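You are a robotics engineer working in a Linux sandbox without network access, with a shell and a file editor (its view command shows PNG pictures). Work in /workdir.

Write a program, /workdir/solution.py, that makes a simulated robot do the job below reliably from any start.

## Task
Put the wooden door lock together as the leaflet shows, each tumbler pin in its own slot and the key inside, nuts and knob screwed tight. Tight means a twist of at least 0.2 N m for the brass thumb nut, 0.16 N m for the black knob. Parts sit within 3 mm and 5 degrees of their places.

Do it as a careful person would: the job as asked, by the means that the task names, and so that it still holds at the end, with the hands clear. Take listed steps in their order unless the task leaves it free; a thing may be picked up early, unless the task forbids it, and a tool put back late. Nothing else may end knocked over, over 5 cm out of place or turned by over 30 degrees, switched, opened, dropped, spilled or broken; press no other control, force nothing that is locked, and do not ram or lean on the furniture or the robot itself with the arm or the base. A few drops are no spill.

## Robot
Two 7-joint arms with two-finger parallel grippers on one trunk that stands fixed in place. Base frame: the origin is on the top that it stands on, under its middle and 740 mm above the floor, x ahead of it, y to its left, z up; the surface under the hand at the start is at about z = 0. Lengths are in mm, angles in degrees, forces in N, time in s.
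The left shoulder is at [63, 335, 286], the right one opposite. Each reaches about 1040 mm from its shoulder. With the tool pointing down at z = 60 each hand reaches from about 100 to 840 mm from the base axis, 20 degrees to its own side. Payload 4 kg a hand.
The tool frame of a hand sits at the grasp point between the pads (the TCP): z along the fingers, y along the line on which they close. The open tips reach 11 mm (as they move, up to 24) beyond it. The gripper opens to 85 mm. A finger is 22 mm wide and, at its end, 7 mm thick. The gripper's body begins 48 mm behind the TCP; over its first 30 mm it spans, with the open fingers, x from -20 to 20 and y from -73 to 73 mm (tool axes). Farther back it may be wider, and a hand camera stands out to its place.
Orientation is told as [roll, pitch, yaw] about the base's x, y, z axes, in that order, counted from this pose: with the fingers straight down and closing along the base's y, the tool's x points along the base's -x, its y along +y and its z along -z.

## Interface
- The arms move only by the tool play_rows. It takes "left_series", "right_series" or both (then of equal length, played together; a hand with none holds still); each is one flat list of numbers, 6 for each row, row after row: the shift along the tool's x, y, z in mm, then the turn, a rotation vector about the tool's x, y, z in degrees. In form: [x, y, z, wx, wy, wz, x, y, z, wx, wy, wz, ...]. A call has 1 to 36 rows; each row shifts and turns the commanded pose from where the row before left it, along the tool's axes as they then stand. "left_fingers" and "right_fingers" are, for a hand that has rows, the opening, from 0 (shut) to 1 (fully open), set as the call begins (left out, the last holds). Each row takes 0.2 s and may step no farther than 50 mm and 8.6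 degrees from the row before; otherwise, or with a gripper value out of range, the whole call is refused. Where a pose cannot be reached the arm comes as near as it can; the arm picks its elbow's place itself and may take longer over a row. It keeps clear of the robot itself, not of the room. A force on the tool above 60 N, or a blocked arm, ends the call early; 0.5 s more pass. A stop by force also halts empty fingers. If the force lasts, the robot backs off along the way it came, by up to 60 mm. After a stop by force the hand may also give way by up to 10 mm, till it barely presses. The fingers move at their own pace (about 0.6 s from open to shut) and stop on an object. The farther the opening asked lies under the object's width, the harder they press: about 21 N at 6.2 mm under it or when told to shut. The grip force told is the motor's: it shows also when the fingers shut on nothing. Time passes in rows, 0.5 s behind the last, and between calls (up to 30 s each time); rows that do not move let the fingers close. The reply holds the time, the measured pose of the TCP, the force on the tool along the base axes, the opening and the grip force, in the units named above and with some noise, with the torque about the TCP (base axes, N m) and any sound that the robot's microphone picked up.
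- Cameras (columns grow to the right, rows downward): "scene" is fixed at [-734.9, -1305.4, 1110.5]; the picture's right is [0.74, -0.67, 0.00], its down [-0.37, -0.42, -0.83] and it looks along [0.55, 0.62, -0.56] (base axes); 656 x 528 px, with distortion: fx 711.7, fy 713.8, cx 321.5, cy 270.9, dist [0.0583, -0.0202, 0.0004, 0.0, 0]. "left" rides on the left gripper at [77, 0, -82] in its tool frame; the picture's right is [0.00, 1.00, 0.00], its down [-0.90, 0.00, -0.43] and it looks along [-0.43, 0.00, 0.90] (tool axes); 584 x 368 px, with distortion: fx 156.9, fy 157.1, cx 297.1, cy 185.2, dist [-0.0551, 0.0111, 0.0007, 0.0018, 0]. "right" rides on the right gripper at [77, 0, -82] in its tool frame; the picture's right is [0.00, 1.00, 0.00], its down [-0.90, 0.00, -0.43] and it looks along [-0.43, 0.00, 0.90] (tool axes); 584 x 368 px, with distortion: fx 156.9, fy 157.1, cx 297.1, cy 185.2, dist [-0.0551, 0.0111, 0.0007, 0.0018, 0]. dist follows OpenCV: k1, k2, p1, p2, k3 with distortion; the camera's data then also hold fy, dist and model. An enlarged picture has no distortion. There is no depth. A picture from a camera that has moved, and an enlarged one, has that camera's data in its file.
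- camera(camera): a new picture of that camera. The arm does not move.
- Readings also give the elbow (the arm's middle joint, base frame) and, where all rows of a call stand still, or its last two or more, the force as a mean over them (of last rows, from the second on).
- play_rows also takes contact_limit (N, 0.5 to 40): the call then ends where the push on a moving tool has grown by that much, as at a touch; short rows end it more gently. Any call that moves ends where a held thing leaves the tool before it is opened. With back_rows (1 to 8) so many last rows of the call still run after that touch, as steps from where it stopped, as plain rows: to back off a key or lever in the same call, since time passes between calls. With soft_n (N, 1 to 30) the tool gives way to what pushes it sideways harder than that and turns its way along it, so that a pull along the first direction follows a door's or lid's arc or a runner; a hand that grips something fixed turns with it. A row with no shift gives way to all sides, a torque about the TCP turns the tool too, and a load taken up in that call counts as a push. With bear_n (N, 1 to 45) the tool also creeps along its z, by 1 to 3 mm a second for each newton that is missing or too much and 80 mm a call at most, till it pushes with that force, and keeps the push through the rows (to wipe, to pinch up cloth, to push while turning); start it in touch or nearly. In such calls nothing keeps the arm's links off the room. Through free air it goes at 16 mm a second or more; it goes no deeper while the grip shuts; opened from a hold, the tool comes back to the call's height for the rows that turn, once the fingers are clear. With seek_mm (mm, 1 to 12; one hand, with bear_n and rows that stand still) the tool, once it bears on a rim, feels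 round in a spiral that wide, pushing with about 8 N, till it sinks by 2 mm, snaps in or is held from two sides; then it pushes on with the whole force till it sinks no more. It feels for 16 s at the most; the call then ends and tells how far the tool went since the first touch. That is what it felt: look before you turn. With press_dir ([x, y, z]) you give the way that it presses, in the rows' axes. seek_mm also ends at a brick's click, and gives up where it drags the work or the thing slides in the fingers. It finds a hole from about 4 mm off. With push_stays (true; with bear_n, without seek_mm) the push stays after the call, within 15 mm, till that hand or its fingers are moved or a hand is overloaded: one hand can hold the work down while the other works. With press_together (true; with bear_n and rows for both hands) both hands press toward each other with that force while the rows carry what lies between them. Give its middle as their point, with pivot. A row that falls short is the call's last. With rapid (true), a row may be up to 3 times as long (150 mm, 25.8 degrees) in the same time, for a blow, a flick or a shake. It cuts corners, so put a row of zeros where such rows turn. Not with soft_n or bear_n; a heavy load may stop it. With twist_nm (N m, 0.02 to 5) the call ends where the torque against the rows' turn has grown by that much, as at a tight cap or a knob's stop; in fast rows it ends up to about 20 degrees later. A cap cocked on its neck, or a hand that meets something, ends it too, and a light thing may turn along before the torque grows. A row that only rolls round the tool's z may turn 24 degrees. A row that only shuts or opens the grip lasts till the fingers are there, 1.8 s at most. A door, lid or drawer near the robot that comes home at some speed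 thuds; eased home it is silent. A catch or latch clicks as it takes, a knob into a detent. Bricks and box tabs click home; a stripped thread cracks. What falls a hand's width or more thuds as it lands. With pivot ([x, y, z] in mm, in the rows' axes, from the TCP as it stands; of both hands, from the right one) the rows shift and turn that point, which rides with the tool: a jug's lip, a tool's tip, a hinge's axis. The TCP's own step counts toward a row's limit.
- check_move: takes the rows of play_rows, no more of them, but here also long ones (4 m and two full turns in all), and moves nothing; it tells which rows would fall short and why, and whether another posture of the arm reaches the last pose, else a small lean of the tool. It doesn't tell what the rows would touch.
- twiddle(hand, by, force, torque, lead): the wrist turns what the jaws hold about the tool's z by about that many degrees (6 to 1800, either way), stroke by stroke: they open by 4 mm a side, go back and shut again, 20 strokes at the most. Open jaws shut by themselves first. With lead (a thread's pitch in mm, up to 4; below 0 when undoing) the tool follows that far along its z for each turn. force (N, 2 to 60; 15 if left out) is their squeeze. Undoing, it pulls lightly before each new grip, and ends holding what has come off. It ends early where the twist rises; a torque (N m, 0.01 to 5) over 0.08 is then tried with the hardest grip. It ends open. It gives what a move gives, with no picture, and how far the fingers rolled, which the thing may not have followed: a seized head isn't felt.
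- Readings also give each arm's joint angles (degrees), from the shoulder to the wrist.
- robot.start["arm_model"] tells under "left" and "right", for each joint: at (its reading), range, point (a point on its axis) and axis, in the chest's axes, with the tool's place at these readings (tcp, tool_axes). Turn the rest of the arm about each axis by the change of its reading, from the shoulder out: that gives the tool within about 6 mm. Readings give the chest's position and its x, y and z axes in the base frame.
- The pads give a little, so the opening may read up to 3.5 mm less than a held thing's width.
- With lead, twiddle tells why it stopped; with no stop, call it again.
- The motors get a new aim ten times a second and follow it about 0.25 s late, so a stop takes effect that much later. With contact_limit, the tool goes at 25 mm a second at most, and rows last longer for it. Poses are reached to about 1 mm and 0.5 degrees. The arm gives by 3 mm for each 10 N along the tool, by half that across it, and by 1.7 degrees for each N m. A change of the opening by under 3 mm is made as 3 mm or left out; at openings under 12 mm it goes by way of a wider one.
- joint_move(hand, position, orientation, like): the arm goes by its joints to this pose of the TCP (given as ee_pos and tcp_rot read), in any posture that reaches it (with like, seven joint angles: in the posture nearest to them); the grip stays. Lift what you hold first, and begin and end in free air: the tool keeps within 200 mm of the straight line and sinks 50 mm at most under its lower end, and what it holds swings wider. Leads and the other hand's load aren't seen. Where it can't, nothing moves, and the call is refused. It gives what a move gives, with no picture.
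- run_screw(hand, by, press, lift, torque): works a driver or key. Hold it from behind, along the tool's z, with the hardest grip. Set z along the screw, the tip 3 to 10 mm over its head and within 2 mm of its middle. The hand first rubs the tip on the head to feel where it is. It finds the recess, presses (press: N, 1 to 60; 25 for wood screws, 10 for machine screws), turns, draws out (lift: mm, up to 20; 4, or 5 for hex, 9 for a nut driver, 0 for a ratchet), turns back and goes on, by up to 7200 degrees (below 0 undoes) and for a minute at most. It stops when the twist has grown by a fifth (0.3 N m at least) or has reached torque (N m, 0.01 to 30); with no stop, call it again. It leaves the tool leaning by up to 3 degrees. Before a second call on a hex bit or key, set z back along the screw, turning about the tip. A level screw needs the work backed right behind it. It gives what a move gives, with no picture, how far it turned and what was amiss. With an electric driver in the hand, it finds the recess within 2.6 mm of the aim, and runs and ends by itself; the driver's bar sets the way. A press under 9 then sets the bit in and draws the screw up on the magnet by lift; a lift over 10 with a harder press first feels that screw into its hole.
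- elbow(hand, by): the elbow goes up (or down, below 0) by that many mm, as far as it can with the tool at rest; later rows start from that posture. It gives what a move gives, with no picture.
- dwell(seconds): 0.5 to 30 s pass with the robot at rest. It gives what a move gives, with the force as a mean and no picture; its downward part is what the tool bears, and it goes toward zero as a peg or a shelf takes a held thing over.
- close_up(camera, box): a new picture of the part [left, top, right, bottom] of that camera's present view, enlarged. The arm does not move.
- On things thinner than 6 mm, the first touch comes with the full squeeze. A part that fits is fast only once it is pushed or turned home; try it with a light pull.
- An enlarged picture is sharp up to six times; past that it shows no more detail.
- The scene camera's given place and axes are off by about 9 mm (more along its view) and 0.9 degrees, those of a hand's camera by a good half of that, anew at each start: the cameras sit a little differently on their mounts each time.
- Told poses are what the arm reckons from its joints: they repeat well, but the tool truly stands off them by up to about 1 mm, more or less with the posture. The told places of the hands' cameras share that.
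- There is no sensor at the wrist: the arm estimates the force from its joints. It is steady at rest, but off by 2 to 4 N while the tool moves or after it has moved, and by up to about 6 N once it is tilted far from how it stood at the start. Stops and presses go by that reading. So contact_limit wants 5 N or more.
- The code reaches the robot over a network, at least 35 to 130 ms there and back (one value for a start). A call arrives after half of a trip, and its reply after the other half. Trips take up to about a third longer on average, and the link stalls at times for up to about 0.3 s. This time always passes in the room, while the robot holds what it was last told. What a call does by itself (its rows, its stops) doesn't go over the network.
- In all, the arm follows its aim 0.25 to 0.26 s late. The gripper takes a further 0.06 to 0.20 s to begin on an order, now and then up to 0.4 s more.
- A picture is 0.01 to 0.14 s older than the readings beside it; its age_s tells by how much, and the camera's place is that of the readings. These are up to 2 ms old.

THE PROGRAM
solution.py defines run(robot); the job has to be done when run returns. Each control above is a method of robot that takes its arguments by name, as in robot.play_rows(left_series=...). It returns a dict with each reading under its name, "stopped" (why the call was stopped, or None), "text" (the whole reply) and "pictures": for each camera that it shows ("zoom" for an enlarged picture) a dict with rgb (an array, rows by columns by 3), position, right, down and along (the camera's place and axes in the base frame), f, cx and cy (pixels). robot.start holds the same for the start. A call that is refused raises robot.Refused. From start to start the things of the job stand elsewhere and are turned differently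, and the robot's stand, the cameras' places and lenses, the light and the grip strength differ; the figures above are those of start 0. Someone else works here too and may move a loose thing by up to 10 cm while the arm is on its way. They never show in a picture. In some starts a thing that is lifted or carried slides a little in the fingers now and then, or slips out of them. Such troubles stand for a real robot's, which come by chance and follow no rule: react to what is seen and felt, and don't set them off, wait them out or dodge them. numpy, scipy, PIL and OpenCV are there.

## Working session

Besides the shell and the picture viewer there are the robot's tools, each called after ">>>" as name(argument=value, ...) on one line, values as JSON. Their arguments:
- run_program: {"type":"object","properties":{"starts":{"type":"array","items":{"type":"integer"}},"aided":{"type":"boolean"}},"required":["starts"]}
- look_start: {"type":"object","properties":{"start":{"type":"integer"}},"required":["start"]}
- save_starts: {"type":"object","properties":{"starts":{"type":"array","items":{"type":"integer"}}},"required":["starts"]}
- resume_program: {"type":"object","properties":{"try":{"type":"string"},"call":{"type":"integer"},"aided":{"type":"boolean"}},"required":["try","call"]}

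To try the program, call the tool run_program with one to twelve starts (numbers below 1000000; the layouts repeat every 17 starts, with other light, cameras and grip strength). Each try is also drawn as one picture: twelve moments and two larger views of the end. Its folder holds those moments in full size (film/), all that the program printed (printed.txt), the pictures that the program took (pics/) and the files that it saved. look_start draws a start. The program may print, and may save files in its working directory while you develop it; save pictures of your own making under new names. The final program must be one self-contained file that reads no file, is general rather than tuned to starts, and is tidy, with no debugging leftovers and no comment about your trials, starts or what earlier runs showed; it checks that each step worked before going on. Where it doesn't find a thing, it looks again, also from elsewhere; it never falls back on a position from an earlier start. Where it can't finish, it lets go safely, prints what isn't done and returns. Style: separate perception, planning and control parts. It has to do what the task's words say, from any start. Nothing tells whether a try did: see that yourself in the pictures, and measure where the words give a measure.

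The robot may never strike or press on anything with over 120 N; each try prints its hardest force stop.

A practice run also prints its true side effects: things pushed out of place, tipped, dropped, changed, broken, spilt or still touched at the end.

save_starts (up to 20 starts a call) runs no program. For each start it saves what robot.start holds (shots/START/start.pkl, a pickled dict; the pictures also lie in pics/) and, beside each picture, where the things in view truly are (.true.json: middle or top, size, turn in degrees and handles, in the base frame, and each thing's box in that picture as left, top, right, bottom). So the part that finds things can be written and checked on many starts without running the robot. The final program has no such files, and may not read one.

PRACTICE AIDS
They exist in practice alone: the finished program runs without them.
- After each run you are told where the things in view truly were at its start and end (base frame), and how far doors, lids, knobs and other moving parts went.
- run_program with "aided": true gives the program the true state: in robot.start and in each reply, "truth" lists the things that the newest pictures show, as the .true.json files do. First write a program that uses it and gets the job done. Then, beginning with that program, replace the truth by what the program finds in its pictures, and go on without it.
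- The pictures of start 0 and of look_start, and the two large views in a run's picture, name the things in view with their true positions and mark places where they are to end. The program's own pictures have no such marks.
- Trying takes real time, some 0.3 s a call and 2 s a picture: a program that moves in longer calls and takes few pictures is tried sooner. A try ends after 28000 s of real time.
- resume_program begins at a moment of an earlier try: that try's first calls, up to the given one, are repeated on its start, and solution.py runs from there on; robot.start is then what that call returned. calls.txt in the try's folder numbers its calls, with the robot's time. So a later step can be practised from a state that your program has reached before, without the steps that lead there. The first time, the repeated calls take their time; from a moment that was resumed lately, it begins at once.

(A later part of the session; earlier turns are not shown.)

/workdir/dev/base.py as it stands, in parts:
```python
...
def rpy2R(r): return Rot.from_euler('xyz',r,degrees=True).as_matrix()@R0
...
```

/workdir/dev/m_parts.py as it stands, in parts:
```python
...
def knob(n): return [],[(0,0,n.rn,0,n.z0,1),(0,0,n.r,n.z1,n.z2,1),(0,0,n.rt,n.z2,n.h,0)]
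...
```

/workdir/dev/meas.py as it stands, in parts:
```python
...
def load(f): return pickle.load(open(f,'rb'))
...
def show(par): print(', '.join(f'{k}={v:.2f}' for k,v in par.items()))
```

```bash
cd /workdir; cut -c1-200 runs/011_start0/printed.txt | sed 's/(\[489.0, -383.0, 7.0\], -28.0), (\[498.0, -466.0, 7.0\], -67.0), //' | head -90
```

```text
['stopped', 'text', 'time_s', 'left_ee_pos', 'left_tcp_rot', 'left_wrist_force', 'left_mean force', 'left_ft_torque', 'left_grip_width', 'left_gripper_force', 'left_joint angles', 'left_elbow', 'right
222.6 [404.4, -327.9, 86.3] [-0.8, -1.1, 43.5] F [0.2, 0.3, -0.2] T [-0.16, 0.0, 0.13] w 24.4 20.7 j7 -100.4 None
time_s: 222.6
left_ee_pos: [299.7, 350.0, 299.9]
left_tcp_rot: [0.0, -0.1, -180.0]
left_wrist_force: [0.0, 0.9, 0.7]
left_mean force: [0.04, 0.72, 0.77]
left_ft_torque: [-0.08, -0.1, 0.04]
left_grip_width: 85.2
left_gripper_force: 0.0
left_joint angles: [-5.0, -8.0, 0.1, 115.2, 0.0, 72.9, 5.0]
left_elbow: [1.0, 329.9, 701.9]
right_ee_pos: [404.4, -327.9, 86.3]
right_tcp_rot: [-0.8, -1.1, 43.5]
right_wrist_force: [0.2, 0.3, -0.2]
right_mean force: [0.03, 0.45, -0.26]
right_ft_torque: [-0.16, 0.0, 0.13]
right_grip_width: 24.4
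right_gripper_force: 20.7
right_joint angles: [30.7, 29.2, 41.6, 125.7, -34.8, 35.4, -100.4]
right_elbow: [242.8, -228.9, 650.9]
right joints allow a turn about the tool's z of: [110.0, -360.0]
chest position: [-0.0, 0.0, 285.6]
chest axes: [[1.0, 0.0, 0.0], [0.0, 1.0, 0.0], [0.0, 0.0, 1.0]]
223.8 [404.4, -327.9, 86.3] [-0.8, -1.1, 43.5] F [0.1, 0.3, -0.3] T [-0.17, -0.01, 0.15] w 24.4 21.0 j7 -100.4 None
224.9 [404.4, -327.9, 86.3] [-0.8, -1.1, 43.5] F [0.1, 0.3, 0.0] T [-0.17, -0.02, 0.15] w 24.4 20.6 j7 -100.4 None
226.1 [404.4, -327.9, 86.3] [-0.8, -1.1, 43.5] F [0.1, 0.4, -0.2] T [-0.19, -0.02, 0.16] w 24.4 20.8 j7 -100.4 None
227.2 [404.4, -327.9, 86.3] [-0.8, -1.1, 43.6] F [0.0, 0.5, 0.0] T [-0.21, -0.04, 0.17] w 24.4 21.0 j7 -100.4 None
228.4 [404.6, -327.8, 86.3] [-0.8, -1.1, 42.1] F [-0.4, -0.1, -0.2] T [-0.08, -0.08, 0.37] w 24.4 21.1 j7 -101.6 None
229.5 [404.5, -328.0, 86.3] [-0.7, -1.1, 39.8] F [-0.7, -0.3, 0.3] T [-0.14, 0.06, 0.3] w 24.8 21.0 j7 -103.5 None
230.7 [404.7, -327.8, 86.3] [-0.7, -1.0, 37.9] F [1.0, -0.3, -0.6] T [-0.14, 0.09, 0.29] w 25.2 20.5 j7 -105.0 None
231.8 [404.8, -327.7, 86.3] [-0.7, -1.0, 35.8] F [0.9, -1.7, -0.5] T [0.16, 0.12, 0.32] w 25.2 20.7 j7 -106.7 None
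233.0 [404.7, -327.9, 86.3] [-0.6, -1.3, 33.9] F [-0.3, -1.1, -1.4] T [0.08, 0.06, 0.33] w 25.6 20.5 j7 -107.8 None
234.1 [404.8, -327.8, 86.2] [-0.5, -1.3, 31.8] F [0.0, -0.8, -0.7] T [0.08, 0.03, 0.29] w 25.6 20.8 j7 -109.4 None
235.3 [404.9, -327.8, 86.2] [-0.5, -1.3, 29.7] F [1.0, 0.0, -0.9] T [-0.05, 0.11, 0.16] w 25.6 20.8 j7 -111.1 None
236.4 [404.8, -327.9, 86.2] [-0.5, -1.3, 27.7] F [0.1, -0.7, -0.5] T [0.06, -0.01, 0.19] w 25.6 21.3 j7 -112.7 None
237.6 [404.9, -327.9, 86.2] [-0.4, -1.2, 25.8] F [-0.5, 0.2, -0.1] T [0.01, -0.04, 0.17] w 26.0 20.5 j7 -114.3 None
238.8 [404.9, -327.9, 86.2] [-0.4, -1.2, 23.6] F [-0.7, -0.1, -0.2] T [0.02, -0.1, 0.12] w 26.0 20.6 j7 -116.1 None
239.9 [404.9, -327.9, 86.2] [-0.4, -1.2, 21.8] F [-0.4, 0.0, 0.6] T [-0.09, -0.06, 0.15] w 26.0 20.7 j7 -117.5 None
241.1 [404.9, -327.9, 86.2] [-0.4, -1.3, 19.4] F [1.5, -2.6, -0.4] T [-0.01, -0.02, 0.2] w 25.6 20.6 j7 -119.3 None
242.2 [405.0, -327.9, 86.2] [-0.4, -1.3, 17.6] F [1.1, -0.8, -0.1] T [-0.08, 0.12, 0.22] w 25.6 20.9 j7 -120.8 None
243.4 [404.8, -328.0, 86.3] [-0.5, -1.4, 15.4] F [0.0, -3.1, 0.1] T [0.01, -0.18, 0.18] w 25.6 21.3 j7 -122.5 None
NUT [([404.0, -328.0, 69.0], -22.0), ([185.0, -256.0, 7.0], 135.0)]
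244.8 [404.4, -328.3, 86.3] [-0.1, -1.6, 4.9] F [1.1, -2.2, -0.5] T [-0.23, 0.11, -0.08] w 24.4 20.8 j7 -130.4 None
246.2 [404.7, -328.3, 86.3] [0.1, -1.5, -4.1] F [0.6, -2.2, -0.1] T [-0.17, 0.05, 0.27] w 24.8 20.6 j7 -137.7 None
247.5 [404.4, -328.8, 86.2] [0.5, -1.4, -14.6] F [0.2, -3.3, -0.4] T [-0.15, 0.21, 0.11] w 25.6 20.8 j7 -145.9 None
248.9 [404.1, -328.8, 86.0] [0.7, -1.2, -24.7] F [0.1, -3.6, 0.3] T [-0.17, 0.06, 0.09] w 26.0 20.6 j7 -154.0 None
NUT [([404.0, -328.0, 68.0], -22.0), ([185.0, -256.0, 7.0], 135.0)]
250.1 [403.9, -328.6, 86.0] [0.5, -1.0, -23.1] F [-0.4, -2.9, 0.8] T [-0.21, 0.02, -0.09] w 26.0 20.3 j7 -152.9 None
251.3 [403.8, -328.2, 86.1] [0.6, -1.0, -21.2] F [-0.9, -2.4, 0.4] T [-0.29, -0.04, -0.14] w 26.0 21.0 j7 -151.3 None
252.4 [403.6, -328.2, 86.0] [0.6, -1.0, -19.1] F [-0.9, -2.7, 0.7] T [-0.19, 0.13, -0.07] w 26.0 21.0 j7 -149.5 None
253.6 [403.7, -328.2, 85.9] [0.4, -1.2, -17.2] F [-3.0, -1.4, 0.8] T [-0.2, -0.03, -0.07] w 25.6 21.2 j7 -148.2 None
254.7 [403.6, -328.2, 85.9] [0.5, -1.1, -15.0] F [-2.6, -2.0, 0.0] T [0.02, 0.06, -0.06] w 25.6 21.4 j7 -146.3 None
255.9 [403.9, -328.3, 85.9] [0.4, -1.5, -12.8] F [-2.2, -2.9, 0.1] T [-0.11, 0.01, -0.05] w 25.6 20.8 j7 -144.4 None
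257.0 [404.3, -328.3, 85.9] [0.2, -1.4, -10.7] F [-1.2, -3.4, -0.1] T [-0.1, -0.03, 0.0] w 25.2 20.4 j7 -143.0 None
258.2 [404.6, -328.7, 85.9] [0.1, -1.3, -8.7] F [-2.2, -3.0, 0.1] T [-0.07, 0.06, -0.02] w 25.2 21.1 j7 -141.5 None
259.3 [404.3, -328.7, 85.9] [0.3, -1.7, -6.7] F [0.2, -3.1, -0.2] T [-0.22, 0.14, -0.01] w 24.8 21.0 j7 -139.3 None
260.5 [404.7, -328.7, 85.9] [0.3, -1.3, -4.5] F [-2.5, -2.7, -0.1] T [-0.17, 0.02, 0.1] w 24.8 21.4 j7 -137.8 None
261.6 [404.4, -328.7, 85.9] [0.2, -1.4, -2.7] F [-1.9, -0.9, 0.8] T [-0.13, -0.03, 0.17] w 24.4 20.7 j7 -136.4 None
262.8 [404.6, -328.7, 85.9] [0.2, -1.3, -1.0] F [0.0, -0.2, -0.2] T [-0.14, 0.08, -0.06] w 24.0 21.0 j7 -135.1 None
263.9 [404.5, -328.6, 85.9] [0.1, -1.3, 0.8] F [-0.3, 0.8, -0.5] T [-0.27, 0.07, -0.3] w 24.0 20.4 j7 -133.7 None
265.1 [404.5, -328.6, 85.9] [0.1, -1.3, 2.8] F [-0.4, -0.4, -0.4] T [-0.09, 0.06, -0.26] w 24.0 21.0 j7 -132.2 None
NUT [([404.0, -328.0, 69.0], -21.0), ([185.0, -256.0, 7.0], 135.0)]
266.9 [404.4, -328.2, 86.0] [-0.7, -0.7, 63.3] F [0.8, -0.4, -0.3] T [-0.17, 0.13, 0.03] w 24.0 20.7 j7 -90.8 None
NUT [([404.0, -328.0, 69.0], 40.0), ([185.0, -256.0, 7.0], 135.0)]
268.0 [404.4, -328.1, 86.1] [-1.3, -1.0, 63.3] F [0.4, -0.5, -0.4] T [-0.1, -0.02, -0.01] w 36.0 0.1 j7 -90.4 None
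271.2 [402.6, -329.2, 86.5] [1.8, 0.2, -80.7] F [-0.7, -0.1, 0.2] T [-0.07, -0.05, 0.02] w 36.0 0.1 j7 -175.3 None
272.4 [403.4, -328.9, 86.7] [1.9, 0.3, -80.6] F [2.3, 0.9, -0.1] T [-0.08, 0.12, 0.02] w 25.2 20.6 j7 -175.2 None
275.6 [403.7, -327.3, 86.7] [-1.5, 0.4, 119.5] F [0.8, 2.3, -0.6] T [0.05, -0.02, 0.1] w 24.0 20.9 j7 -58.8 None
NUT [([404.0, -328.0, 69.0], -128.0), ([185.0, -256.0, 7.0], 135.0)]
276.6 [402.8, -329.8, 87.9] [-1.6, 0.4, 119.2] F [-0.7, -1.1, -0.2] T [-0.01, -0.11, 0.06] w 36.0 0.0 j7 -58.6 None
279.8 [402.9, -328.6, 87.6] [1.8, 0.1, -81.0] F [-0.1, -0.5, -0.4] T [-0.01, 0.1, 0.1] w 36.0 0.0 j7 -175.7 None
281.0 [403.5, -329.3, 87.4] [1.9, 0.1, -80.9] F [3.7, -0.5, -1.2] T [-0.01, 0.1, 0.08] w 26.0 21.4 j7 -175.6 None
284.0 [405.3, -330.1, 86.6] [-1.4, 0.6, 119.0] F [4.6, 0.1, -0.7] T [-0.27, 0.04, 0.0] w 24.0 21.2 j7 -59.6 None
NUT [([404.0, -328.0, 70.0], 53.0), ([185.0, -256.0, 7.0], 135.0)]
285.5 [405.3, -330.1, 86.5] [-1.4, 0.6, 119.1] F [-0.6, 0.6, -0.4] T [-0.21, -0.07, 0.03] w 36.0 0.0 j7 -59.6 None
289.0 [403.0, -329.5, 88.3] [1.7, 0.1, -80.7] F [0.1, -1.2, 0.4] T [0.04, 0.01, 0.04] w 36.0 0.1 j7 -175.3 None
289.9 [403.4, -329.4, 88.7] [1.8, 0.0, -80.7] F [1.9, 0.1, 0.2] T [-0.08, -0.07, 0.04] w 26.0 20.7 j7 -175.4 None
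293.0 [405.3, -330.2, 87.4] [-1.5, 0.6, 119.4] F [4.9, -3.1, 0.0] T [-0.18, 0.24, -0.04] w 24.0 21.0 j7 -59.1 None
NUT [([404.0, -328.0, 70.0], -127.0), ([185.0, -256.0, 7.0], 135.0)]
296.9 [403.2, -326.6, 87.6] [1.7, 0.4, -80.3] F [-0.4, 4.6, -0.5] T [-0.06, -0.16, 0.14] w 24.0 21.2 j7 -175.3 None
NUT [([404.0, -328.0, 70.0], 32.0), ([185.0, -256.0, 7.0], 135.0)]
298.4 [403.2, -326.5, 87.6] [1.6, 0.3, -80.3] F [-1.0, -1.2, -0.5] T [-0.01, -0.19, 0.11] w 36.0 0.1 j7 -175.4 None
301.6 [403.2, -329.0, 88.6] [-1.7, 0.6, 119.4] F [-0.8, 0.7, -0.4] T [-0.17, 0.03, 0.04] w 36.0 0.1 j7 -58.8 None
302.7 [404.2, -328.8, 89.0] [-1.9, 0.7, 119.5] F [1.3, 1.1, -0.7] T [0.0, -0.09, 0.08] w 26.0 20.4 j7 -58.8 None
306.6 [403.3, -327.5, 87.5] [1.8, 0.4, -80.5] F [2.0, 3.9, -0.8] T [0.01, 0.05, 0.14] w 26.0 20.4 j7 -175.3 None
NUT [([404.0, -328.0, 69.0], -164.0), ([185.0, -256.0, 7.0], 135.0)]
308.0 [403.3, -327.5, 87.5] [1.8, 0.5, -80.6] F [0.3, -0.9, -0.8] T [0.0, 0.12, 0.1] w 35.6 0.0 j7 -175.4 None
311.1 [403.7, -329.6, 87.8] [-1.6, 0.4, 119.4] F [-0.2, -1.0, -0.7] T [0.09, 0.07, 0.15] w 35.6 0.1 j7 -58.3 None
312.3 [404.3, -328.9, 88.0] [-2.0, 0.5, 119.5] F [1.8, 1.1, -0.5] T [0.0, -0.24, 0.07] w 25.2 21.0 j7 -58.1 None
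```

```bash
mkdir -p /workdir/src && cd /workdir/src && cat > a_models.py <<'EOF'
"""Assemble the wooden door lock: bar, four pins, key, front board, four nuts, knob.

The file has five parts: geometry and models, perception, planning, control, and the job.
Lengths are in mm and angles in degrees. Poses are 4 x 4 matrices in the base frame.
The lock's own frame lies on the bench amid its four studs, with x towards the knob and
y towards the heads of the pins.
"""
import functools
import itertools
from collections import namedtuple

import cv2
import numpy as np
from scipy.optimize import least_squares
from scipy.spatial import Delaunay
from scipy.spatial.transform import Rotation

# ======================================================================================
# Geometry and models
# ======================================================================================

X, Y, Z = np.eye(3)
inv = np.linalg.inv
norm = np.linalg.norm


def shift(x=0.0, y=0.0, z=0.0):
    pose = np.eye(4)
    pose[:3, 3] = x, y, z
    return pose


def spin(axis, angle):
    pose = np.eye(4)
    pose[:3, :3] = cv2.Rodrigues(np.radians(angle) * np.asarray(axis, float))[0]
    return pose


def from_twist(twist):
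    """The pose with this shift and this rotation vector."""
    return shift(*twist[:3]) @ spin(twist[3:], 1.0)


def to_twist(pose):
    return np.r_[pose[:3, 3], Rotation.from_matrix(pose[:3, :3]).as_rotvec(degrees=True)]


def place_of(pose):
    return pose[:3, 3]


def heading(pose):
    return np.degrees(np.arctan2(pose[1, 0], pose[0, 0]))


def lean(pose):
    """The angle between a pose's z axis and the vertical line."""
    return np.degrees(np.arccos(min(1.0, abs(pose[2, 2]))))


def carry(pose, points):
    return np.asarray(points) @ pose[:3, :3].T + pose[:3, 3]


def wrap(angle):
    return (angle + 180.0) % 360.0 - 180.0


def grid(*axes):
    return np.stack(np.meshgrid(*axes, indexing="ij"), -1).reshape(-1, len(axes))


def spaced(low, high, step):
    return np.linspace(low, high, max(2, int(np.ceil((high - low) / step)) + 1))


class Shape:
    """A rigid body of boxes (x0, x1, y0, y1, z0, z1), upright drums (x, y, radius, z0, z1)
    and the rims of holes (x, y, radius, z)."""

    def __init__(self, boxes=(), drums=(), holes=(), step=3.0):
        self.boxes = np.array(boxes, float).reshape(-1, 3, 2)
        self.drums = np.array(drums, float).reshape(-1, 5)
        self.holes = np.array(holes, float).reshape(-1, 4)
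        self.step = step
        around = [[(x - r, x + r), (y - r, y + r), (z0, z1)] for x, y, r, z0, z1 in self.drums]
        self.blocks = np.concatenate([self.boxes, np.reshape(around, (-1, 3, 2))])
        self.low, self.high = self.blocks[:, :, 0].min(0), self.blocks[:, :, 1].max(0)
        self.middle = (self.low + self.high) / 2
        self.radius = norm(self.high - self.middle)
        self.corners = grid(*zip(self.low, self.high))

    def distance(self, points):
        """How far each point is outside the body; below zero within it."""
        best = np.full(len(points), np.inf)
        if len(self.boxes):
            out = np.maximum(self.boxes[:, :, 0] - points[:, None], points[:, None] - self.boxes[:, :, 1])
            best = (norm(np.maximum(out, 0), axis=2) + np.minimum(out.max(2), 0)).min(1)
        for x, y, r, z0, z1 in self.drums:
            side = np.hypot(points[:, 0] - x, points[:, 1] - y) - r
            end = np.maximum(z0 - points[:, 2], points[:, 2] - z1)
            out = np.hypot(np.maximum(side, 0), np.maximum(end, 0)) + np.minimum(np.maximum(side, end), 0)
            best = np.minimum(best, out)
        return best

    def hides(self, eye, points):
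        """Which of the points the body hides from the eye."""
        ray = points - eye
        ray[np.abs(ray) < 1e-9] = 1e-9
        hidden = np.zeros(len(points), bool)
        for box in self.boxes:
            a, b = (box[:, 0] + 0.3 - eye) / ray, (box[:, 1] - 0.3 - eye) / ray
            enter, leave = np.minimum(a, b).max(1), np.maximum(a, b).min(1)
            hidden |= (enter < leave) & (enter < 1) & (leave > 0)
        for x, y, r, z0, z1 in self.drums:
            off = eye[:2] - (x, y)
            square, mixed = (ray[:, :2] ** 2).sum(1), ray[:, :2] @ off
            root = np.sqrt(np.maximum(mixed ** 2 - square * (off @ off - (r - 0.25) ** 2), 0))
            a, b = (z0 + 0.1 - eye[2]) / ray[:, 2], (z1 - 0.1 - eye[2]) / ray[:, 2]
            enter = np.maximum((-mixed - root) / square, np.minimum(a, b))
            leave = np.minimum((-mixed + root) / square, np.maximum(a, b))
            hidden |= (enter < leave) & (enter < 1) & (leave > 0)
        return hidden

    @functools.cached_property
    def creases(self):
        """Points on the body's sharp edges and the edges' directions there."""
        points, directions = [], []
        for box, axis in itertools.product(self.boxes, range(3)):
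            a, b = np.delete(np.eye(3), axis, 0)
            values = list(box)
            values[axis] = spaced(box[axis, 0] + 1.5, box[axis, 1] - 1.5, self.step)
            line = grid(*values)
            filled = sum(self.distance(line + 0.5 * (i * a + j * b)) < 0 for i in (1, -1) for j in (1, -1))
            points.append(line[filled % 2 == 1])
            directions.append(np.tile(np.eye(3)[axis], (len(points[-1]), 1)))
        rims = [(x, y, r, z) for x, y, r, *ends in self.drums for z in ends] + list(self.holes)
        for x, y, r, z in rims:
            angle = np.linspace(0, 2 * np.pi, max(12, int(2 * np.pi * r / self.step)), endpoint=False)
            cos, sin = np.cos(angle), np.sin(angle)
            points.append(np.c_[x + r * cos, y + r * sin, z + 0 * cos])
            directions.append(np.c_[-sin, cos, 0 * cos])
        return np.concatenate(points), np.concatenate(directions)

    def edges_from(self, eye):
        """The creases and the drums' outlines that an eye at this place sees."""
        points, directions = self.creases
        for x, y, r, z0, z1 in self.drums:
            off = eye[:2] - (x, y)
            half = np.arccos(min(1.0, r / max(norm(off), 1e-6)))
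            for angle in np.arctan2(off[1], off[0]) + np.array([half, -half]):
                line = grid([x + r * np.cos(angle)], [y + r * np.sin(angle)], spaced(z0 + 1.5, z1 - 1.5, self.step))
                points, directions = np.r_[points, line], np.r_[directions, np.tile(Z, (len(line), 1))]
        seen = ~self.hides(eye, points)
        return points[seen], directions[seen]

    @functools.cached_property
    def skin(self):
        """Points spread over the body's surface."""
        points = np.concatenate([grid(*(spaced(a + 0.1, b - 0.1, 4 * self.step) for a, b in block))
                                 for block in self.blocks])
        return np.r_[points[np.abs(self.distance(points)) < 1], self.creases[0][::3]]


STUDS = [(88.2 * i, 59.15 * j) for i, j in ((-1, 1), (1, -1), (1, 1), (-1, -1))]
LOCK = Shape(
    boxes=[(-150, 150, -95, 95, 0, 15), (-105, 105, -75, 75, 15, 23.2),
           (-72.2, 72.2, -75, -45.7, 23.2, 31.3), (-72.2, 72.2, 62.75, 75, 23.2, 49),
           (72.2, 105, -75, -45.7, 23.2, 49), (-105, -72.2, -75, -45.7, 23.2, 49),
           (72.2, 105, -14.3, 75, 23.2, 49), (-105, -72.2, 40.3, 75, 23.2, 49),
           (-105, -72.2, -14.3, -7.2, 23.2, 49), (-105, -72.2, -7.2, 40.3, 23.2, 35.5)]
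    + [(max(x - 7.33, -72.2) if x > -60 else -72.2, x + 7.33 if x < 60 else 72.2, -14.3, 62.75, 23.2, 31.3)
       for x in range(-60, 61, 30)],
    drums=[(x, y, 2.9, 49, 72.5) for x, y in STUDS],
    holes=[(135.7 * i, 80.3 * j, 3.9, 15) for i in (1, -1) for j in (1, -1)], step=4.0)
BAR_STUD = (130.0, 0.0)
BAR = Shape(
    boxes=[(-150, 150, -15, 5, 0, 23.4), (-150, -68.6, 5, 15, 0, 23.4), (38.6, 150, 5, 15, 0, 23.4)]
    + [(x - 6.4, x + 6.4, 5, 15, 0, 23.4) for x in (-45, -15, 15)],
    drums=[(*BAR_STUD, 2.5, 23.4, 35.3)], step=4.0)
HEADS = {"red": 14, "cream": 26, "black": 8, "yellow": 20}
PINS = {colour: Shape(boxes=[(-7, 7, -38, y, 0, 12), (-7, 7, y, 38, 0, 24)], step=2.5)
        for colour, y in HEADS.items()}
KEY = Shape(
    boxes=[(-119.5, -74.8, -25.9, 8, 0, 11.2), (-74.8, 119.5, -17.7, 0, 0, 11.2)]
    + [(30 * i - 2.0, 30 * i + 9.6, 0, y, 0, 11.2) for i, y in enumerate(HEADS.values())])
BOARD = Shape(boxes=[(-105, 105, -75, 75, 0, 11.5), (-50, 50, -12.5, 12.5, 11.5, 29)],
              holes=[(x, y, 4.25, 11.5) for x, y in STUDS], step=4.0)
NUT = Shape(drums=[(0, 0, 8, 0, 4.6), (0, 0, 12.75, 4.6, 14)], holes=[(0, 0, 3.3, 14)], step=2.0)
KNOB = Shape(drums=[(0, 0, 9, 0, 12.6), (0, 0, 14, 12.6, 27.2), (0, 0, 10, 27.2, 32)], step=2.0)


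def finger_reach(opening):
    """How far the fingertips stand beyond the tool's point at this opening."""
    return float(np.interp(opening, (14, 30, 45, 60, 85), (24.0, 23.6, 21.9, 18.9, 11.1)))


@functools.lru_cache(maxsize=None)
def hand_shape(opening):
    """Fingers, knuckles, body and camera of a hand, in the tool's frame."""
    gap, tip = opening / 2, finger_reach(opening)
    finger = [(11, gap, gap + 7.2, tip - 38, tip), (11, gap, gap + 12, tip - 38, tip - 6),
              (11, gap, gap + 13.8, tip - 38, tip - 10), (14, gap + 2, gap + 22, tip - 50, tip - 33),
              (18, min(gap, 24), gap / 2 + 44, -56, tip - 46), (20, 8, gap / 3 + 60, -85, -52)]
    boxes = [(-half, half, *sorted((side * y0, side * y1)), z0, z1)
             for half, y0, y1, z0, z1 in finger for side in (1, -1)]
    boxes += [(-30, 30, -42, 42, -90, -56), (-55, 45, -45, 45, -175, -80), (45, 88, -46, 46, -178, -148)]
    return Shape(boxes=boxes, step=2.0)
EOF
cat > b_perception.py <<'EOF'


# ======================================================================================
# Perception
# ======================================================================================

Sighting = namedtuple("Sighting", "pose support")
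RESTING = (30, 30, 0.7, 0.3, 0.3, 30)
UNBOUND = (30, 30, 30, 10, 10, 30)


class Lens:
    """A pinhole camera's inner data, with OpenCV's distortion where it is told."""

    def __init__(self, data):
        self.focal = np.array([data["f"], data.get("fy", data["f"])], float)
        self.centre = np.array([data["cx"], data["cy"]], float)
        self.dist = data.get("dist")
        self.size = np.array(data["rgb"].shape[1::-1])

    def project(self, local):
        flat = local[..., :2] / np.maximum(local[..., 2:], 1.0)
        if self.dist is not None:
            k1, k2, p1, p2, k3 = self.dist
            x, y = flat[..., 0], flat[..., 1]
            r2 = x * x + y * y
            bulge = 1 + r2 * (k1 + r2 * (k2 + r2 * k3))
            flat = np.stack([x * bulge + 2 * p1 * x * y + p2 * (r2 + 2 * x * x),
                             y * bulge + p1 * (r2 + 2 * y * y) + 2 * p2 * x * y], -1)
        return self.centre + self.focal * flat


def told_eye(data):
    """The camera's pose as a picture's data tell it."""
    eye = shift(*data["position"])
    eye[:3, :3] = Rotation.from_matrix(np.array([data["right"], data["down"], data["along"]]).T).as_matrix()
    return eye


class Camera:
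    """A hand's camera: its full view's lens and its place on the tool, as told and as measured."""

    def __init__(self, data, tool):
        self.lens = Lens(data)
        self.told_mount = inv(tool) @ told_eye(data)
        self.mount = self.told_mount
        self.calibrated = False

    def box_around(self, tool, points):
        """The part of the full view that holds the points, with the view's own proportions."""
        pixels = self.lens.project(carry(inv(tool @ self.mount), points))
        low, high = (np.clip(edge, 0, self.lens.size) for edge in (pixels.min(0), pixels.max(0)))
        size = self.lens.size * np.clip(((high - low + 6) / self.lens.size).max(), 1 / 6, 1)
        corner = np.clip((low + high - size) / 2, 0, self.lens.size - size)
        return [int(round(v)) for v in (*corner, *(corner + size))]


class Picture:
    """One picture of a hand's camera, with the pose of the tool and the opening of its fingers."""

    def __init__(self, data, camera, tool_place, opening):
        self.camera, self.lens, self.rgb = camera, Lens(data), data["rgb"]
        self.tool = told_eye(data) @ inv(camera.told_mount)
        self.tool[:3, 3] = tool_place
        self.hand = hand_shape(round(opening))
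        self.tone = cv2.GaussianBlur(16 * np.sqrt(self.rgb.astype(np.float32) + 10), (0, 0), 0.7)

    @property
    def eye(self):
        return self.tool @ self.camera.mount

    def project(self, points):
        return self.lens.project(carry(inv(self.eye), points))

    def scale(self, point):
        """Pixels to the millimetre at this point."""
        return self.lens.focal[0] / max(carry(inv(self.eye), point)[2], 30.0)

    def shows(self, points, covers=()):
        """Which points lie in the frame, hidden neither by the hand nor by the (shape, pose) covers."""
        local = carry(inv(self.eye), points)
        pixels = self.lens.project(local)
        shown = (local[:, 2] > 20) & (pixels > 3).all(1) & (pixels < self.lens.size - 4).all(1)
        for shape, pose in ((self.hand, self.tool), *covers):
            back = inv(pose)
            shown[shown] = ~shape.hides(carry(back, place_of(self.eye)), carry(back, points[shown]))
        return shown


def sample(image, pixels, how=cv2.INTER_LINEAR):
    """An image's values at a table of pixel positions."""
    pixels = pixels.astype(np.float32)
    return cv2.remap(image, pixels[..., 0], pixels[..., 1], how, borderMode=cv2.BORDER_REPLICATE)


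def match_edges(shape, pose, picture, reach, covers, frame):
    """Seek each visible edge of a shape within `reach` to either side of where it should be.

    For each edge point this gives how far off an edge was found (mm), how strong that is, how that
    offset changes with a twist of the shape in `frame`, and the size of a pixel there."""
    points, directions = shape.edges_from(carry(inv(pose), place_of(picture.eye)))
    points, directions = carry(pose, points), directions @ pose[:3, :3].T
    shown = picture.shows(points, covers)
    points, directions = points[shown], directions[shown]
    pixels = picture.project(points)
    slopes = np.stack([picture.project(points + 0.1 * axis) - pixels for axis in (X, Y, Z)], 2) / 0.1
    along = np.einsum("nij,nj->ni", slopes, directions)
    clear = norm(along, axis=1) > 0.3 * norm(slopes, axis=(1, 2)) / np.sqrt(2)
    if clear.sum() < 4:
        return np.zeros((0, 9))
    points, pixels, slopes, along = points[clear], pixels[clear], slopes[clear], along[clear]
    along /= norm(along, axis=1, keepdims=True)
    across = along[:, ::-1] * (1, -1)
    pull = np.einsum("ni,nij->nj", across, slopes)
    scale = norm(pull, axis=1)
    limit = np.maximum(reach * scale, 1.6)
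    steps = np.arange(-np.ceil(limit.max()) - 1.5, np.ceil(limit.max()) + 1.6, 0.5)
    line = pixels[:, None] + steps[:, None] * across[:, None]
    profile = sum(sample(picture.tone, line + k * along[:, None], cv2.INTER_CUBIC) for k in (-1.5, 0, 1.5)) / 3
    rise = norm(profile[:, 2:] - profile[:, :-2], axis=2)
    before, here, after, steps = rise[:, :-2], rise[:, 1:-1], rise[:, 2:], steps[2:-2]
    peak = (here >= before) & (here > after) & (np.abs(steps) <= limit[:, None])
    merit = peak * np.minimum(here, 25) * np.exp(-(steps / limit[:, None]) ** 2)
    best = np.arange(len(points)), merit.argmax(1)
    bend = np.minimum(before[best] - 2 * here[best] + after[best], -1e-6)
    offset = steps[best[1]] + 0.25 * np.clip((before[best] - after[best]) / bend, -1, 1)
    pull = pull / scale[:, None] @ frame[:3, :3]
    turn = np.radians(np.cross(carry(inv(frame), points), pull))
    return np.c_[offset / scale, here[best] * peak[best], 1 / scale, pull, turn]


def fit(shape, guess, pictures, spread, reaches=(3, 2, 1, 0.6), covers=(), frame=None):
    """Move a shape from a guessed pose till its edges lie on those of the pictures.

    `spread` tells how far the guess may be off along and about the axes of `frame`. The support
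    is the share of the shape's visible edges that the pictures then show."""
    frame = guess if frame is None else frame
    prior, twist, pose, support = np.diag(1 / np.square(spread, dtype=float)), np.zeros(6), guess, 0.0
    for reach in (*reaches, reaches[-1]):
        found = np.concatenate([match_edges(shape, pose, p, reach, covers, frame) for p in pictures])
        if len(found) < 12:
            return Sighting(guess, 0.0)
        offset, strength, pixel, slopes = found[:, 0], found[:, 1], found[:, 2], found[:, 3:]
        noise = np.maximum(0.15, 0.4 * pixel)
        trust = np.clip((strength - 1.5) / 8, 0, 1) / (2 * noise) ** 2
        step = np.zeros(6)
        for width in (0.6, 0.4, 0.25, 0.25):
            weight = trust / (1 + ((offset - slopes @ step) / np.maximum(noise, width * reach)) ** 2) ** 2
            normal = slopes.T * weight
            step = np.linalg.solve(normal @ slopes + prior, normal @ offset - prior @ twist)
        twist += step
        pose = frame @ from_twist(twist) @ inv(frame) @ guess
        close = np.abs(offset - slopes @ step) < np.maximum(0.45, 0.8 * pixel)
        support = float(np.mean(close * np.clip((strength - 1.5) / 3, 0, 1)))
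    return Sighting(pose, support)


def best_of(sightings):
    return max(sightings, key=lambda sighting: sighting.support, default=None)


class PlanView:
    """Pictures redrawn from straight above on a grid, for any height of the things in them."""

    def __init__(self, pictures, low, high, cell):
        self.pictures, self.low, self.cell = pictures, np.asarray(low, float), cell
        axes = [np.arange(a, b, cell) for a, b in zip(low, high)]
        self.size = tuple(len(axis) for axis in axes)
        self.places = grid(*axes)
        self.layers = {}

    def layer(self, height):
        """The edges, as complex numbers with twice their normal's angle, and the colours at a height."""
        if height not in self.layers:
            points = np.c_[self.places, np.full(len(self.places), height)]
            edges, colours = np.zeros(self.size, np.complex64), np.zeros((*self.size, 3), np.float32)
            total = np.full(self.size, 1e-6, np.float32)
            for picture in self.pictures:
                shown = cv2.erode(picture.shows(points).reshape(self.size).astype(np.uint8), np.ones((3, 3)))
                if not shown.any():
                    continue
                blur = 0.4 * self.cell * picture.scale(points[shown.ravel() > 0].mean(0))
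                tone = sample(cv2.GaussianBlur(picture.tone, (0, 0), blur), picture.project(points).reshape(*self.size, 2))
                dx, dy = (cv2.Scharr(tone, -1, j, 1 - j) / 32 for j in (0, 1))
                slope = dx + 1j * dy
                edge = (slope ** 2).sum(2) / ((dx * dx + dy * dy).sum(2) + 60)
                ray = points - place_of(picture.eye)
                weight = shown * (np.abs(ray[:, 2]) / norm(ray, axis=1)).reshape(self.size) ** 8
                edges, colours, total = edges + weight * edge, colours + weight[..., None] * tone, total + weight
            self.layers[height] = ((edges / total).astype(np.complex64), colours / total[..., None], total > 2e-6)
        return self.layers[height]

    def search(self, shape, rest, count, allowed=None, turns=360):
        """The likeliest poses of a shape that lies as in `rest`, but shifted and turned on its support."""
        points, directions = shape.edges_from(carry(inv(rest), 1e5 * Z))
        points, directions = carry(rest, points), directions @ rest[:3, :3].T
        top = (np.abs(directions[:, 2]) < 0.3) & ~shape.hides(carry(inv(rest), 1e5 * Z), carry(inv(rest), points - 0.8 * Z + 0 * X))
        return points, directions, top
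EOF
cd /workdir; python3 - <<'EOF'
import pickle
d=pickle.load(open('shots/1/start.pkl','rb'))
print({k:v for k,v in d['pictures']['left'].items() if k!='rgb'})
print([k for k in d])
import numpy as np,sys
sys.path.insert(0,'dev')
from base import *
for s in range(17):
    d=pickle.load(open(f'shots/{s}/start.pkl','rb'))
    for h in ('left','right'):
        p=d['pictures'][h]; R=rpy2R(d[h+'_tcp_rot'])
        print(s,h,(R.T@(np.array(p['position'])-d[h+'_ee_pos'])).round(1),(np.array(p['along'])@R).round(3),round(p['f'],1),p['rgb'].shape,end=' | ')
    print()
EOF
```

```text
{'position': array([403.9, 251.3, 423.4]), 'right': array([-1.0e-04,  1.0e+00,  1.6e-03]), 'down': array([ 9.019e-01, -6.000e-04,  4.320e-01]), 'along': array([ 0.432 ,  0.0014, -0.9019]), 'f': 156.9, 'cx': 297.1, 'cy': 185.2, 'fy': 157.1, 'dist': array([-0.0551,  0.0111,  0.0007,  0.0018,  0.    ]), 'model': 'radial', 'age_s': 0.068}
['stopped', 'text', 'time_s', 'left_ee_pos', 'left_tcp_rot', 'left_wrist_force', 'left_ft_torque', 'left_grip_width', 'left_gripper_force', 'left_joint angles', 'left_elbow', 'right_ee_pos', 'right_tcp_rot', 'right_wrist_force', 'right_ft_torque', 'right_grip_width', 'right_gripper_force', 'right_joint angles', 'right_elbow', 'chest position', 'chest axes', 'pictures', 'arm_model']
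0 left [ 76.5   0.8 -81.9] [-0.429  0.     0.903] 156.9 (368, 584, 3) | 0 right [ 76.4   0.5 -81.7] [-0.428 -0.     0.904] 156.9 (368, 584, 3) | 
1 left [ 77.5  -1.  -82.2] [-0.432  0.001  0.902] 156.9 (368, 584, 3) | 1 right [ 77.3  -0.6 -81.6] [-0.431  0.002  0.902] 156.9 (368, 584, 3) | 
2 left [ 76.    0.7 -82.1] [-0.43   0.001  0.903] 156.9 (368, 584, 3) | 2 right [ 76.2   0.1 -81.3] [-0.43   0.001  0.903] 156.9 (368, 584, 3) | 
3 left [ 77.8   0.9 -82. ] [-0.431 -0.001  0.902] 156.9 (368, 584, 3) | 3 right [ 77.3   0.4 -81.5] [-0.431  0.     0.902] 156.9 (368, 584, 3) | 
4 left [ 77.6  -0.5 -81.9] [-0.43   0.001  0.903] 156.9 (368, 584, 3) | 4 right [ 77.6  -0.1 -81.2] [-0.431  0.001  0.902] 156.9 (368, 584, 3) | 
5 left [ 78.   -0.4 -82.1] [-0.43   0.001  0.903] 156.9 (368, 584, 3) | 5 right [ 77.7  -0.1 -81.2] [-0.43   0.001  0.903] 156.9 (368, 584, 3) | 
6 left [ 76.8  -0.8 -81.7] [-0.431 -0.     0.902] 156.9 (368, 584, 3) | 6 right [ 76.7  -0.7 -81.4] [-0.431 -0.     0.903] 156.9 (368, 584, 3) | 
7 left [ 75.9  -0.6 -81.9] [-0.432 -0.001  0.902] 156.9 (368, 584, 3) | 7 right [ 76.1  -0.4 -81.4] [-0.432 -0.     0.902] 156.9 (368, 584, 3) | 
8 left [ 77.5  -0.9 -81.9] [-0.429  0.001  0.903] 156.9 (368, 584, 3) | 8 right [ 77.1  -0.4 -81.5] [-0.429  0.001  0.903] 156.9 (368, 584, 3) | 
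9 left [ 77.7  -0.9 -82.1] [-0.432  0.001  0.902] 156.9 (368, 584, 3) | 9 right [ 77.5  -0.4 -81.3] [-0.433  0.001  0.902] 156.9 (368, 584, 3) | 
10 left [ 77.   -0.9 -82.2] [-0.429 -0.001  0.903] 156.9 (368, 584, 3) | 10 right [ 77.3  -0.8 -81.2] [-0.43  -0.001  0.903] 156.9 (368, 584, 3) | 
11 left [ 75.5  -0.3 -81.8] [-0.43  -0.     0.903] 156.9 (368, 584, 3) | 11 right [ 76.4  -0.6 -81.5] [-0.431 -0.     0.902] 156.9 (368, 584, 3) | 
12 left [ 77.8  -0.4 -82. ] [-0.431  0.     0.903] 156.9 (368, 584, 3) | 12 right [ 77.4  -0.3 -81.4] [-0.43   0.001  0.903] 156.9 (368, 584, 3) | 
13 left [ 76.4   0.8 -81.9] [-0.431  0.002  0.902] 156.9 (368, 584, 3) | 13 right [ 76.5   0.4 -81.4] [-0.432  0.002  0.902] 156.9 (368, 584, 3) | 
14 left [ 77.4  -0.7 -82. ] [-0.43  -0.001  0.903] 156.9 (368, 584, 3) | 14 right [ 77.3  -0.6 -81.5] [-0.431 -0.001  0.902] 156.9 (368, 584, 3) | 
15 left [ 76.9   1.1 -81.9] [-0.431 -0.     0.903] 156.9 (368, 584, 3) | 15 right [ 77.    0.5 -81.2] [-0.43   0.     0.903] 156.9 (368, 584, 3) | 
16 left [ 76.6  -0.8 -82.1] [-0.43   0.     0.903] 156.9 (368, 584, 3) | 16 right [ 76.8  -0.3 -81.4] [-0.43  -0.     0.903] 156.9 (368, 584, 3) | 
```

```bash
cd /workdir/src && python3 - <<'EOF'
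s=open('b_perception.py').read()
i=s.index("    def search(self")
s=s[:i]+'''    def search(self, shape, rest, count, allowed, turns=360):
        """The likeliest poses of a shape that lies as in `rest`, but turned, and shifted to an allowed cell."""
        up = rest[2, :3]
        points, directions = shape.edges_from(1e5 * up)
        top = (np.abs(directions @ up) < 0.3) & (shape.distance(points + 0.8 * up) > 0.6)
        keep = np.flatnonzero(top)[::max(1, top.sum() // 70)]
        points, directions = carry(rest, points[keep]), directions[keep] @ rest[:3, :3].T
        heights, level = np.unique(np.round(points[:, 2] / 3) * 3, return_inverse=True)
        spots, normals = (points[:, 0] + 1j * points[:, 1]) / self.cell, -(directions[:, 0] + 1j * directions[:, 1]) ** 2
        pad = int(np.abs(spots).max()) + 2
        stack = np.pad([self.layer(height)[0] for height in heights], ((0, 0), (pad, pad), (pad, pad)))
        rows, columns = np.nonzero(allowed)
        starts = (rows + pad) * stack.shape[2] + columns + pad
        yaws = np.arange(0, max(turns, 1), 360 / np.ceil(4 * np.abs(spots).max() if turns else 1))
        scores = np.zeros((len(yaws), len(starts)), np.float32)
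        for score, turn in zip(scores, np.exp(1j * np.radians(yaws))):
            at = np.round(spots * turn)
            offsets = ((level * stack.shape[1] + at.real) * stack.shape[2] + at.imag).astype(int)
            for offset, normal in zip(offsets, np.conj(normals * turn ** 2).astype(np.complex64)):
                score += (stack.ravel()[starts + offset] * normal).real
        poses = []
        while len(poses) < count and scores.size and scores.max() > 0.05 * len(spots):
            yaw, cell = np.unravel_index(scores.argmax(), scores.shape)
            place = self.low + self.cell * np.array([rows[cell], columns[cell]])
            poses.append(shift(*place) @ spin(Z, yaws[yaw]) @ rest)
            near = np.hypot(rows - rows[cell], columns - columns[cell]) * self.cell < max(10, shape.radius / 8)
            scores[np.ix_(np.abs(wrap(yaws - yaws[yaw])) < 20, near)] = 0
        return poses
'''
open('b_perception.py','w').write(s)
EOF
cat > /workdir/build.sh <<'EOF'
#!/bin/bash
cd /workdir; cat src/[a-z]_*.py > dev/prog.py
EOF
chmod +x /workdir/build.sh; /workdir/build.sh; cd /workdir; cat > dev/t_lock.py <<'EOF'
import sys,pickle,time; sys.path.insert(0,'/workdir/dev')
from prog import *
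import base
np.set_printoptions(suppress=True,precision=1,linewidth=170)
out={}
for s in range(17):
    d=pickle.load(open(f'/workdir/shots/{s}/start.pkl','rb')); res=[]
    for h in ('left','right'):
        T=shift(*d[h+'_ee_pos']); T[:3,:3]=base.rpy2R(d[h+'_tcp_rot'])
        cam=Camera(d['pictures'][h],T); p=Picture(d['pictures'][h],cam,T[:3,3],85)
        t=time.time()
        pv=PlanView([p],(100,-600),(850,600),5)
        e,c,v=pv.layer(30)
        rgb=(c/16)**2
        allowed=v&(rgb[...,0]>1.25*rgb[...,2])
        g=pv.search(LOCK,np.eye(4),4,allowed); t1=time.time()-t
        f=[fit(LOCK,x,[p],(30,30,5,.5,.5,30),(8,5,3,2)) for x in g]
        print(s,h,allowed.sum(),round(t1,1),round(time.time()-t,1),' | '.join(f'{x.pose[:3,3]} {heading(x.pose):.1f} s{x.support:.2f}' for x in f[:3]))
        res+=f
    out[s]=best_of(res).pose
pickle.dump(out,open('/workdir/dev/locks.pkl','wb'))
EOF
python3 dev/t_lock.py
```

```text
0 left 5648 0.5 0.7 [ 341.  -242.    -0.1] -89.8 s0.86 | [ 341.1 -291.5    0.4] -90.0 s0.53 | [ 334.5 -241.1    1.2] 87.7 s0.43
0 right 3933 0.3 0.5 [ 346.5 -236.7   -5.1] -89.9 s0.88 | [ 346.5 -279.1   -5.8] -89.9 s0.53 | [ 346.3 -206.4   -5.8] -89.9 s0.59
1 left 5516 0.4 0.6 [591.4  -3.5  -6.8] 0.3 s0.89 | [644.6  -2.6   1.7] -4.3 s0.47 | [595.5  30.4   0.6] 175.3 s0.43
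1 right 6155 0.4 0.6 [589.5   1.4  -0.3] 0.4 s0.68 | [624.7   1.7  -0.5] 0.4 s0.51 | [272.7  76.1   7.5] -85.5 s0.34
2 left 6949 0.4 0.6 [ 340.7 -140.3    6.9] -90.2 s0.86 | [ 340.3 -178.9    4.1] -91.3 s0.52 | [ 340.7 -104.8    6.7] -90.2 s0.51
2 right 5693 0.4 0.6 [ 343.8 -143.1   -3.1] -90.0 s0.86 | [ 343.8 -177.4   -3.9] -90.0 s0.57 | [ 345.7 -110.3   -1. ] -92.4 s0.46
3 left 4215 0.4 0.6 [ 341.3 -137.3    0.4] -90.3 s0.82 | [ 341.1 -167.2    0.6] -90.3 s0.50 | [ 340.9 -197.6    0.3] -90.3 s0.49
3 right 4697 0.4 0.6 [ 338.1 -133.1   -1.7] -90.1 s0.88 | [ 336.2 -103.9    2.5] -87.3 s0.40 | [ 338.  -163.6   -2.4] -89.9 s0.53
4 left 5055 0.3 0.6 [480.3 -11.4  -7.8] -0.2 s0.87 | [480.6  22.7  -7.3] -179.9 s0.50 | [449.7  10.7   2.3] 177.3 s0.41
4 right 5203 0.4 0.6 [490.7  -1.6  -1.3] -0.5 s0.85 | [537.2  -1.9  -0.8] -0.4 s0.58 | [447.   -1.2  -0.5] -0.6 s0.58
5 left 5481 0.4 0.6 [578.5  -6.5   5.5] -0.3 s0.61 | [532.7  -7.1  -3.6] 178.2 s0.49 | [586.6  -5.6   7.9] 180.0 s0.57
5 right 5855 0.4 0.6 [581.1  -3.1  -1.2] -0.1 s0.79 | [536.5  -3.1  -1.1] -0.2 s0.50 | [612.1  -2.9  -1.8] 0.0 s0.52
6 left 6788 0.4 0.6 [588.3  -8.2  -1.1] 0.2 s0.80 | [588.8  -8.3  -2.4] -179.6 s0.58 | [544.3  -8.6  -4.3] -179.6 s0.46
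6 right 10517 0.5 0.7 [594.9  -1.9   3.1] -0.3 s0.75 | [550.6  -1.7   2.6] -0.2 s0.49 | [632.1  -2.    2.5] -0.3 s0.52
7 left 16922 0.6 0.8 [ 339.7 -238.7   -5.4] -89.9 s0.87 | [ 339.8 -283.9   -4.8] -89.9 s0.55 | [ 338.  -194.4   -1.2] -87.6 s0.42
7 right 4495 0.3 0.6 [ 345.9 -239.6    8.6] -90.1 s0.81 | [ 345.9 -270.     9. ] -90.0 s0.52 | [ 349.2 -201.3    0.5] -93.4 s0.37
8 left 8822 0.5 0.7 [585.5 -13.1 -10.8] 0.2 s0.71 | [585.4 -13.  -10.7] -179.6 s0.50 | [371.2 446.4   2.4] -84.1 s0.37
8 right 4103 0.4 0.6 [591.4  -0.9  -0.9] -0.5 s0.80 | [642.4  -0.9  -2. ] -0.6 s0.51 | [591.5 -22.5  -1.8] -0.6 s0.55
9 left 4064 0.3 0.6 [ 386.4 -162.5    6.4] 86.5 s0.38 | [ 337.3 -145.     5.4] 89.8 s0.64 | [ 374.7 -146.1    1. ] 80.6 s0.31
9 right 6352 0.4 0.6 [ 342.7 -135.6    0.4] -89.8 s0.91 | [ 342.7 -178.4   -0.4] -89.8 s0.51 | [ 342.2 -135.5    6.7] 90.3 s0.46
10 left 13036 0.6 0.8 [ 351.5 -135.1   -5.9] -90.5 s0.91 | [ 351.  -180.5   -4.9] -90.6 s0.58 | [ 351.3 -160.    -6.1] -90.5 s0.55
10 right 5345 0.4 0.6 [ 335.9 -137.     8.4] -90.1 s0.86 | [ 335.9 -182.7    8.8] -90.0 s0.52 | [ 339.  -132.9    2.5] 91.6 s0.47
11 left 13289 0.5 0.7 [ 342.1 -241.9    1.7] -90.2 s0.88 | [ 342.1 -286.9    3. ] -90.1 s0.54 | [ 390.9 -242.4    1.2] 89.6 s0.62
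11 right 11086 0.5 0.7 [ 350.8 -240.5   -2.8] -90.0 s0.82 | [ 350.8 -240.6   -2.5] 90.1 s0.53 | [ 398.7 -239.2   -4.5] 90.4 s0.57
12 left 5560 0.4 0.7 [ 342.1 -138.5   -2.1] -90.2 s0.85 | [ 334.9 -138.7   -2.6] 89.9 s0.55 | [ 342.  -168.5   -1.6] -90.2 s0.58
12 right 2832 0.3 0.5 [ 365.7 -132.8   -2.6] 88.1 s0.39 | [ 343.3 -134.5    3.2] 89.8 s0.50 | [ 366.8 -167.     4.6] 86.2 s0.34
13 left 5054 0.4 0.6 [ 345.4 -191.6    3.6] -90.2 s0.86 | [ 345.3 -240.7    4.3] -90.1 s0.49 | [ 345.5 -146.8    3. ] -90.2 s0.55
13 right 8146 0.4 0.6 [ 347.3 -189.2   -5.5] -89.7 s0.92 | [ 347.6 -234.3   -5.2] -89.7 s0.56 | [ 347.1 -159.5   -4.8] -89.6 s0.62
14 left 7534 0.5 0.7 [ 340.1 -145.3    3.9] -89.4 s0.78 | [ 339.6 -101.8    4. ] -89.2 s0.52 | [ 340.  -145.2    4.1] 90.6 s0.51
14 right 6020 0.4 0.6 [ 339.4 -139.9    9.3] -91.6 s0.66 | [335.9 -97.8  10.8] -89.6 s0.54 | [ 336.2 -180.5   11.1] -90.0 s0.45
15 left 3556 0.3 0.5 [343.1 256.7   2.7] -90.0 s0.84 | [343.1 221.4   3.1] -89.9 s0.49 | [348.8 256.    1.8] 91.7 s0.47
15 right 6667 0.4 0.6 [341.2 264.5 -12. ] -89.9 s0.84 | [341.5 218.3 -11.1] -89.7 s0.56 | [341.1 310.  -12. ] -89.8 s0.52
16 left 3274 0.4 0.6 [ 295.5 -142.4   -5. ] -90.1 s0.91 | [ 295.4 -173.1   -5.3] -90.1 s0.61 | [ 295.5 -104.8   -5.1] -90.2 s0.52
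16 right 4297 0.4 0.6 [ 297.9 -134.1   -0.3] -89.8 s0.89 | [ 317.7 -134.8   -0.3] 86.8 s0.51 | [ 298.9 -100.8   -3.9] -92.5 s0.51
```

```bash
cd /workdir; python3 - <<'EOF'
import sys,pickle,cv2,numpy as np
sys.path.insert(0,'dev')
from prog import *
ims=[]
def view(s):
    d=pickle.load(open(f'shots/{s}/start.pkl','rb'))['pictures']['scene']; return d,Lens(d),told_eye(d)
# planes through the pole's axis from hand-picked pixels
for s in (0,9,4,8,15,12):
    d,L,E=view(s); im=d['rgb'].copy(); im=cv2.resize(im,None,fx=1,fy=1)
    for (x,y) in ((0,0),):
        for z in range(0,900,100):
            for dx,c in ((0,(255,0,0)),(-100,(0,255,0)),(-200,(0,255,255))):
                p=L.project(carry(inv(E),np.array([x+dx,y,z]))); cv2.circle(im,(int(p[0]),int(p[1])),2,c,-1)
    ims.append(im)
cv2.imwrite('pics/a.png',np.vstack([np.hstack(ims[:3]),np.hstack(ims[3:])])[...,::-1])
EOF
```

```text
(no output)
```

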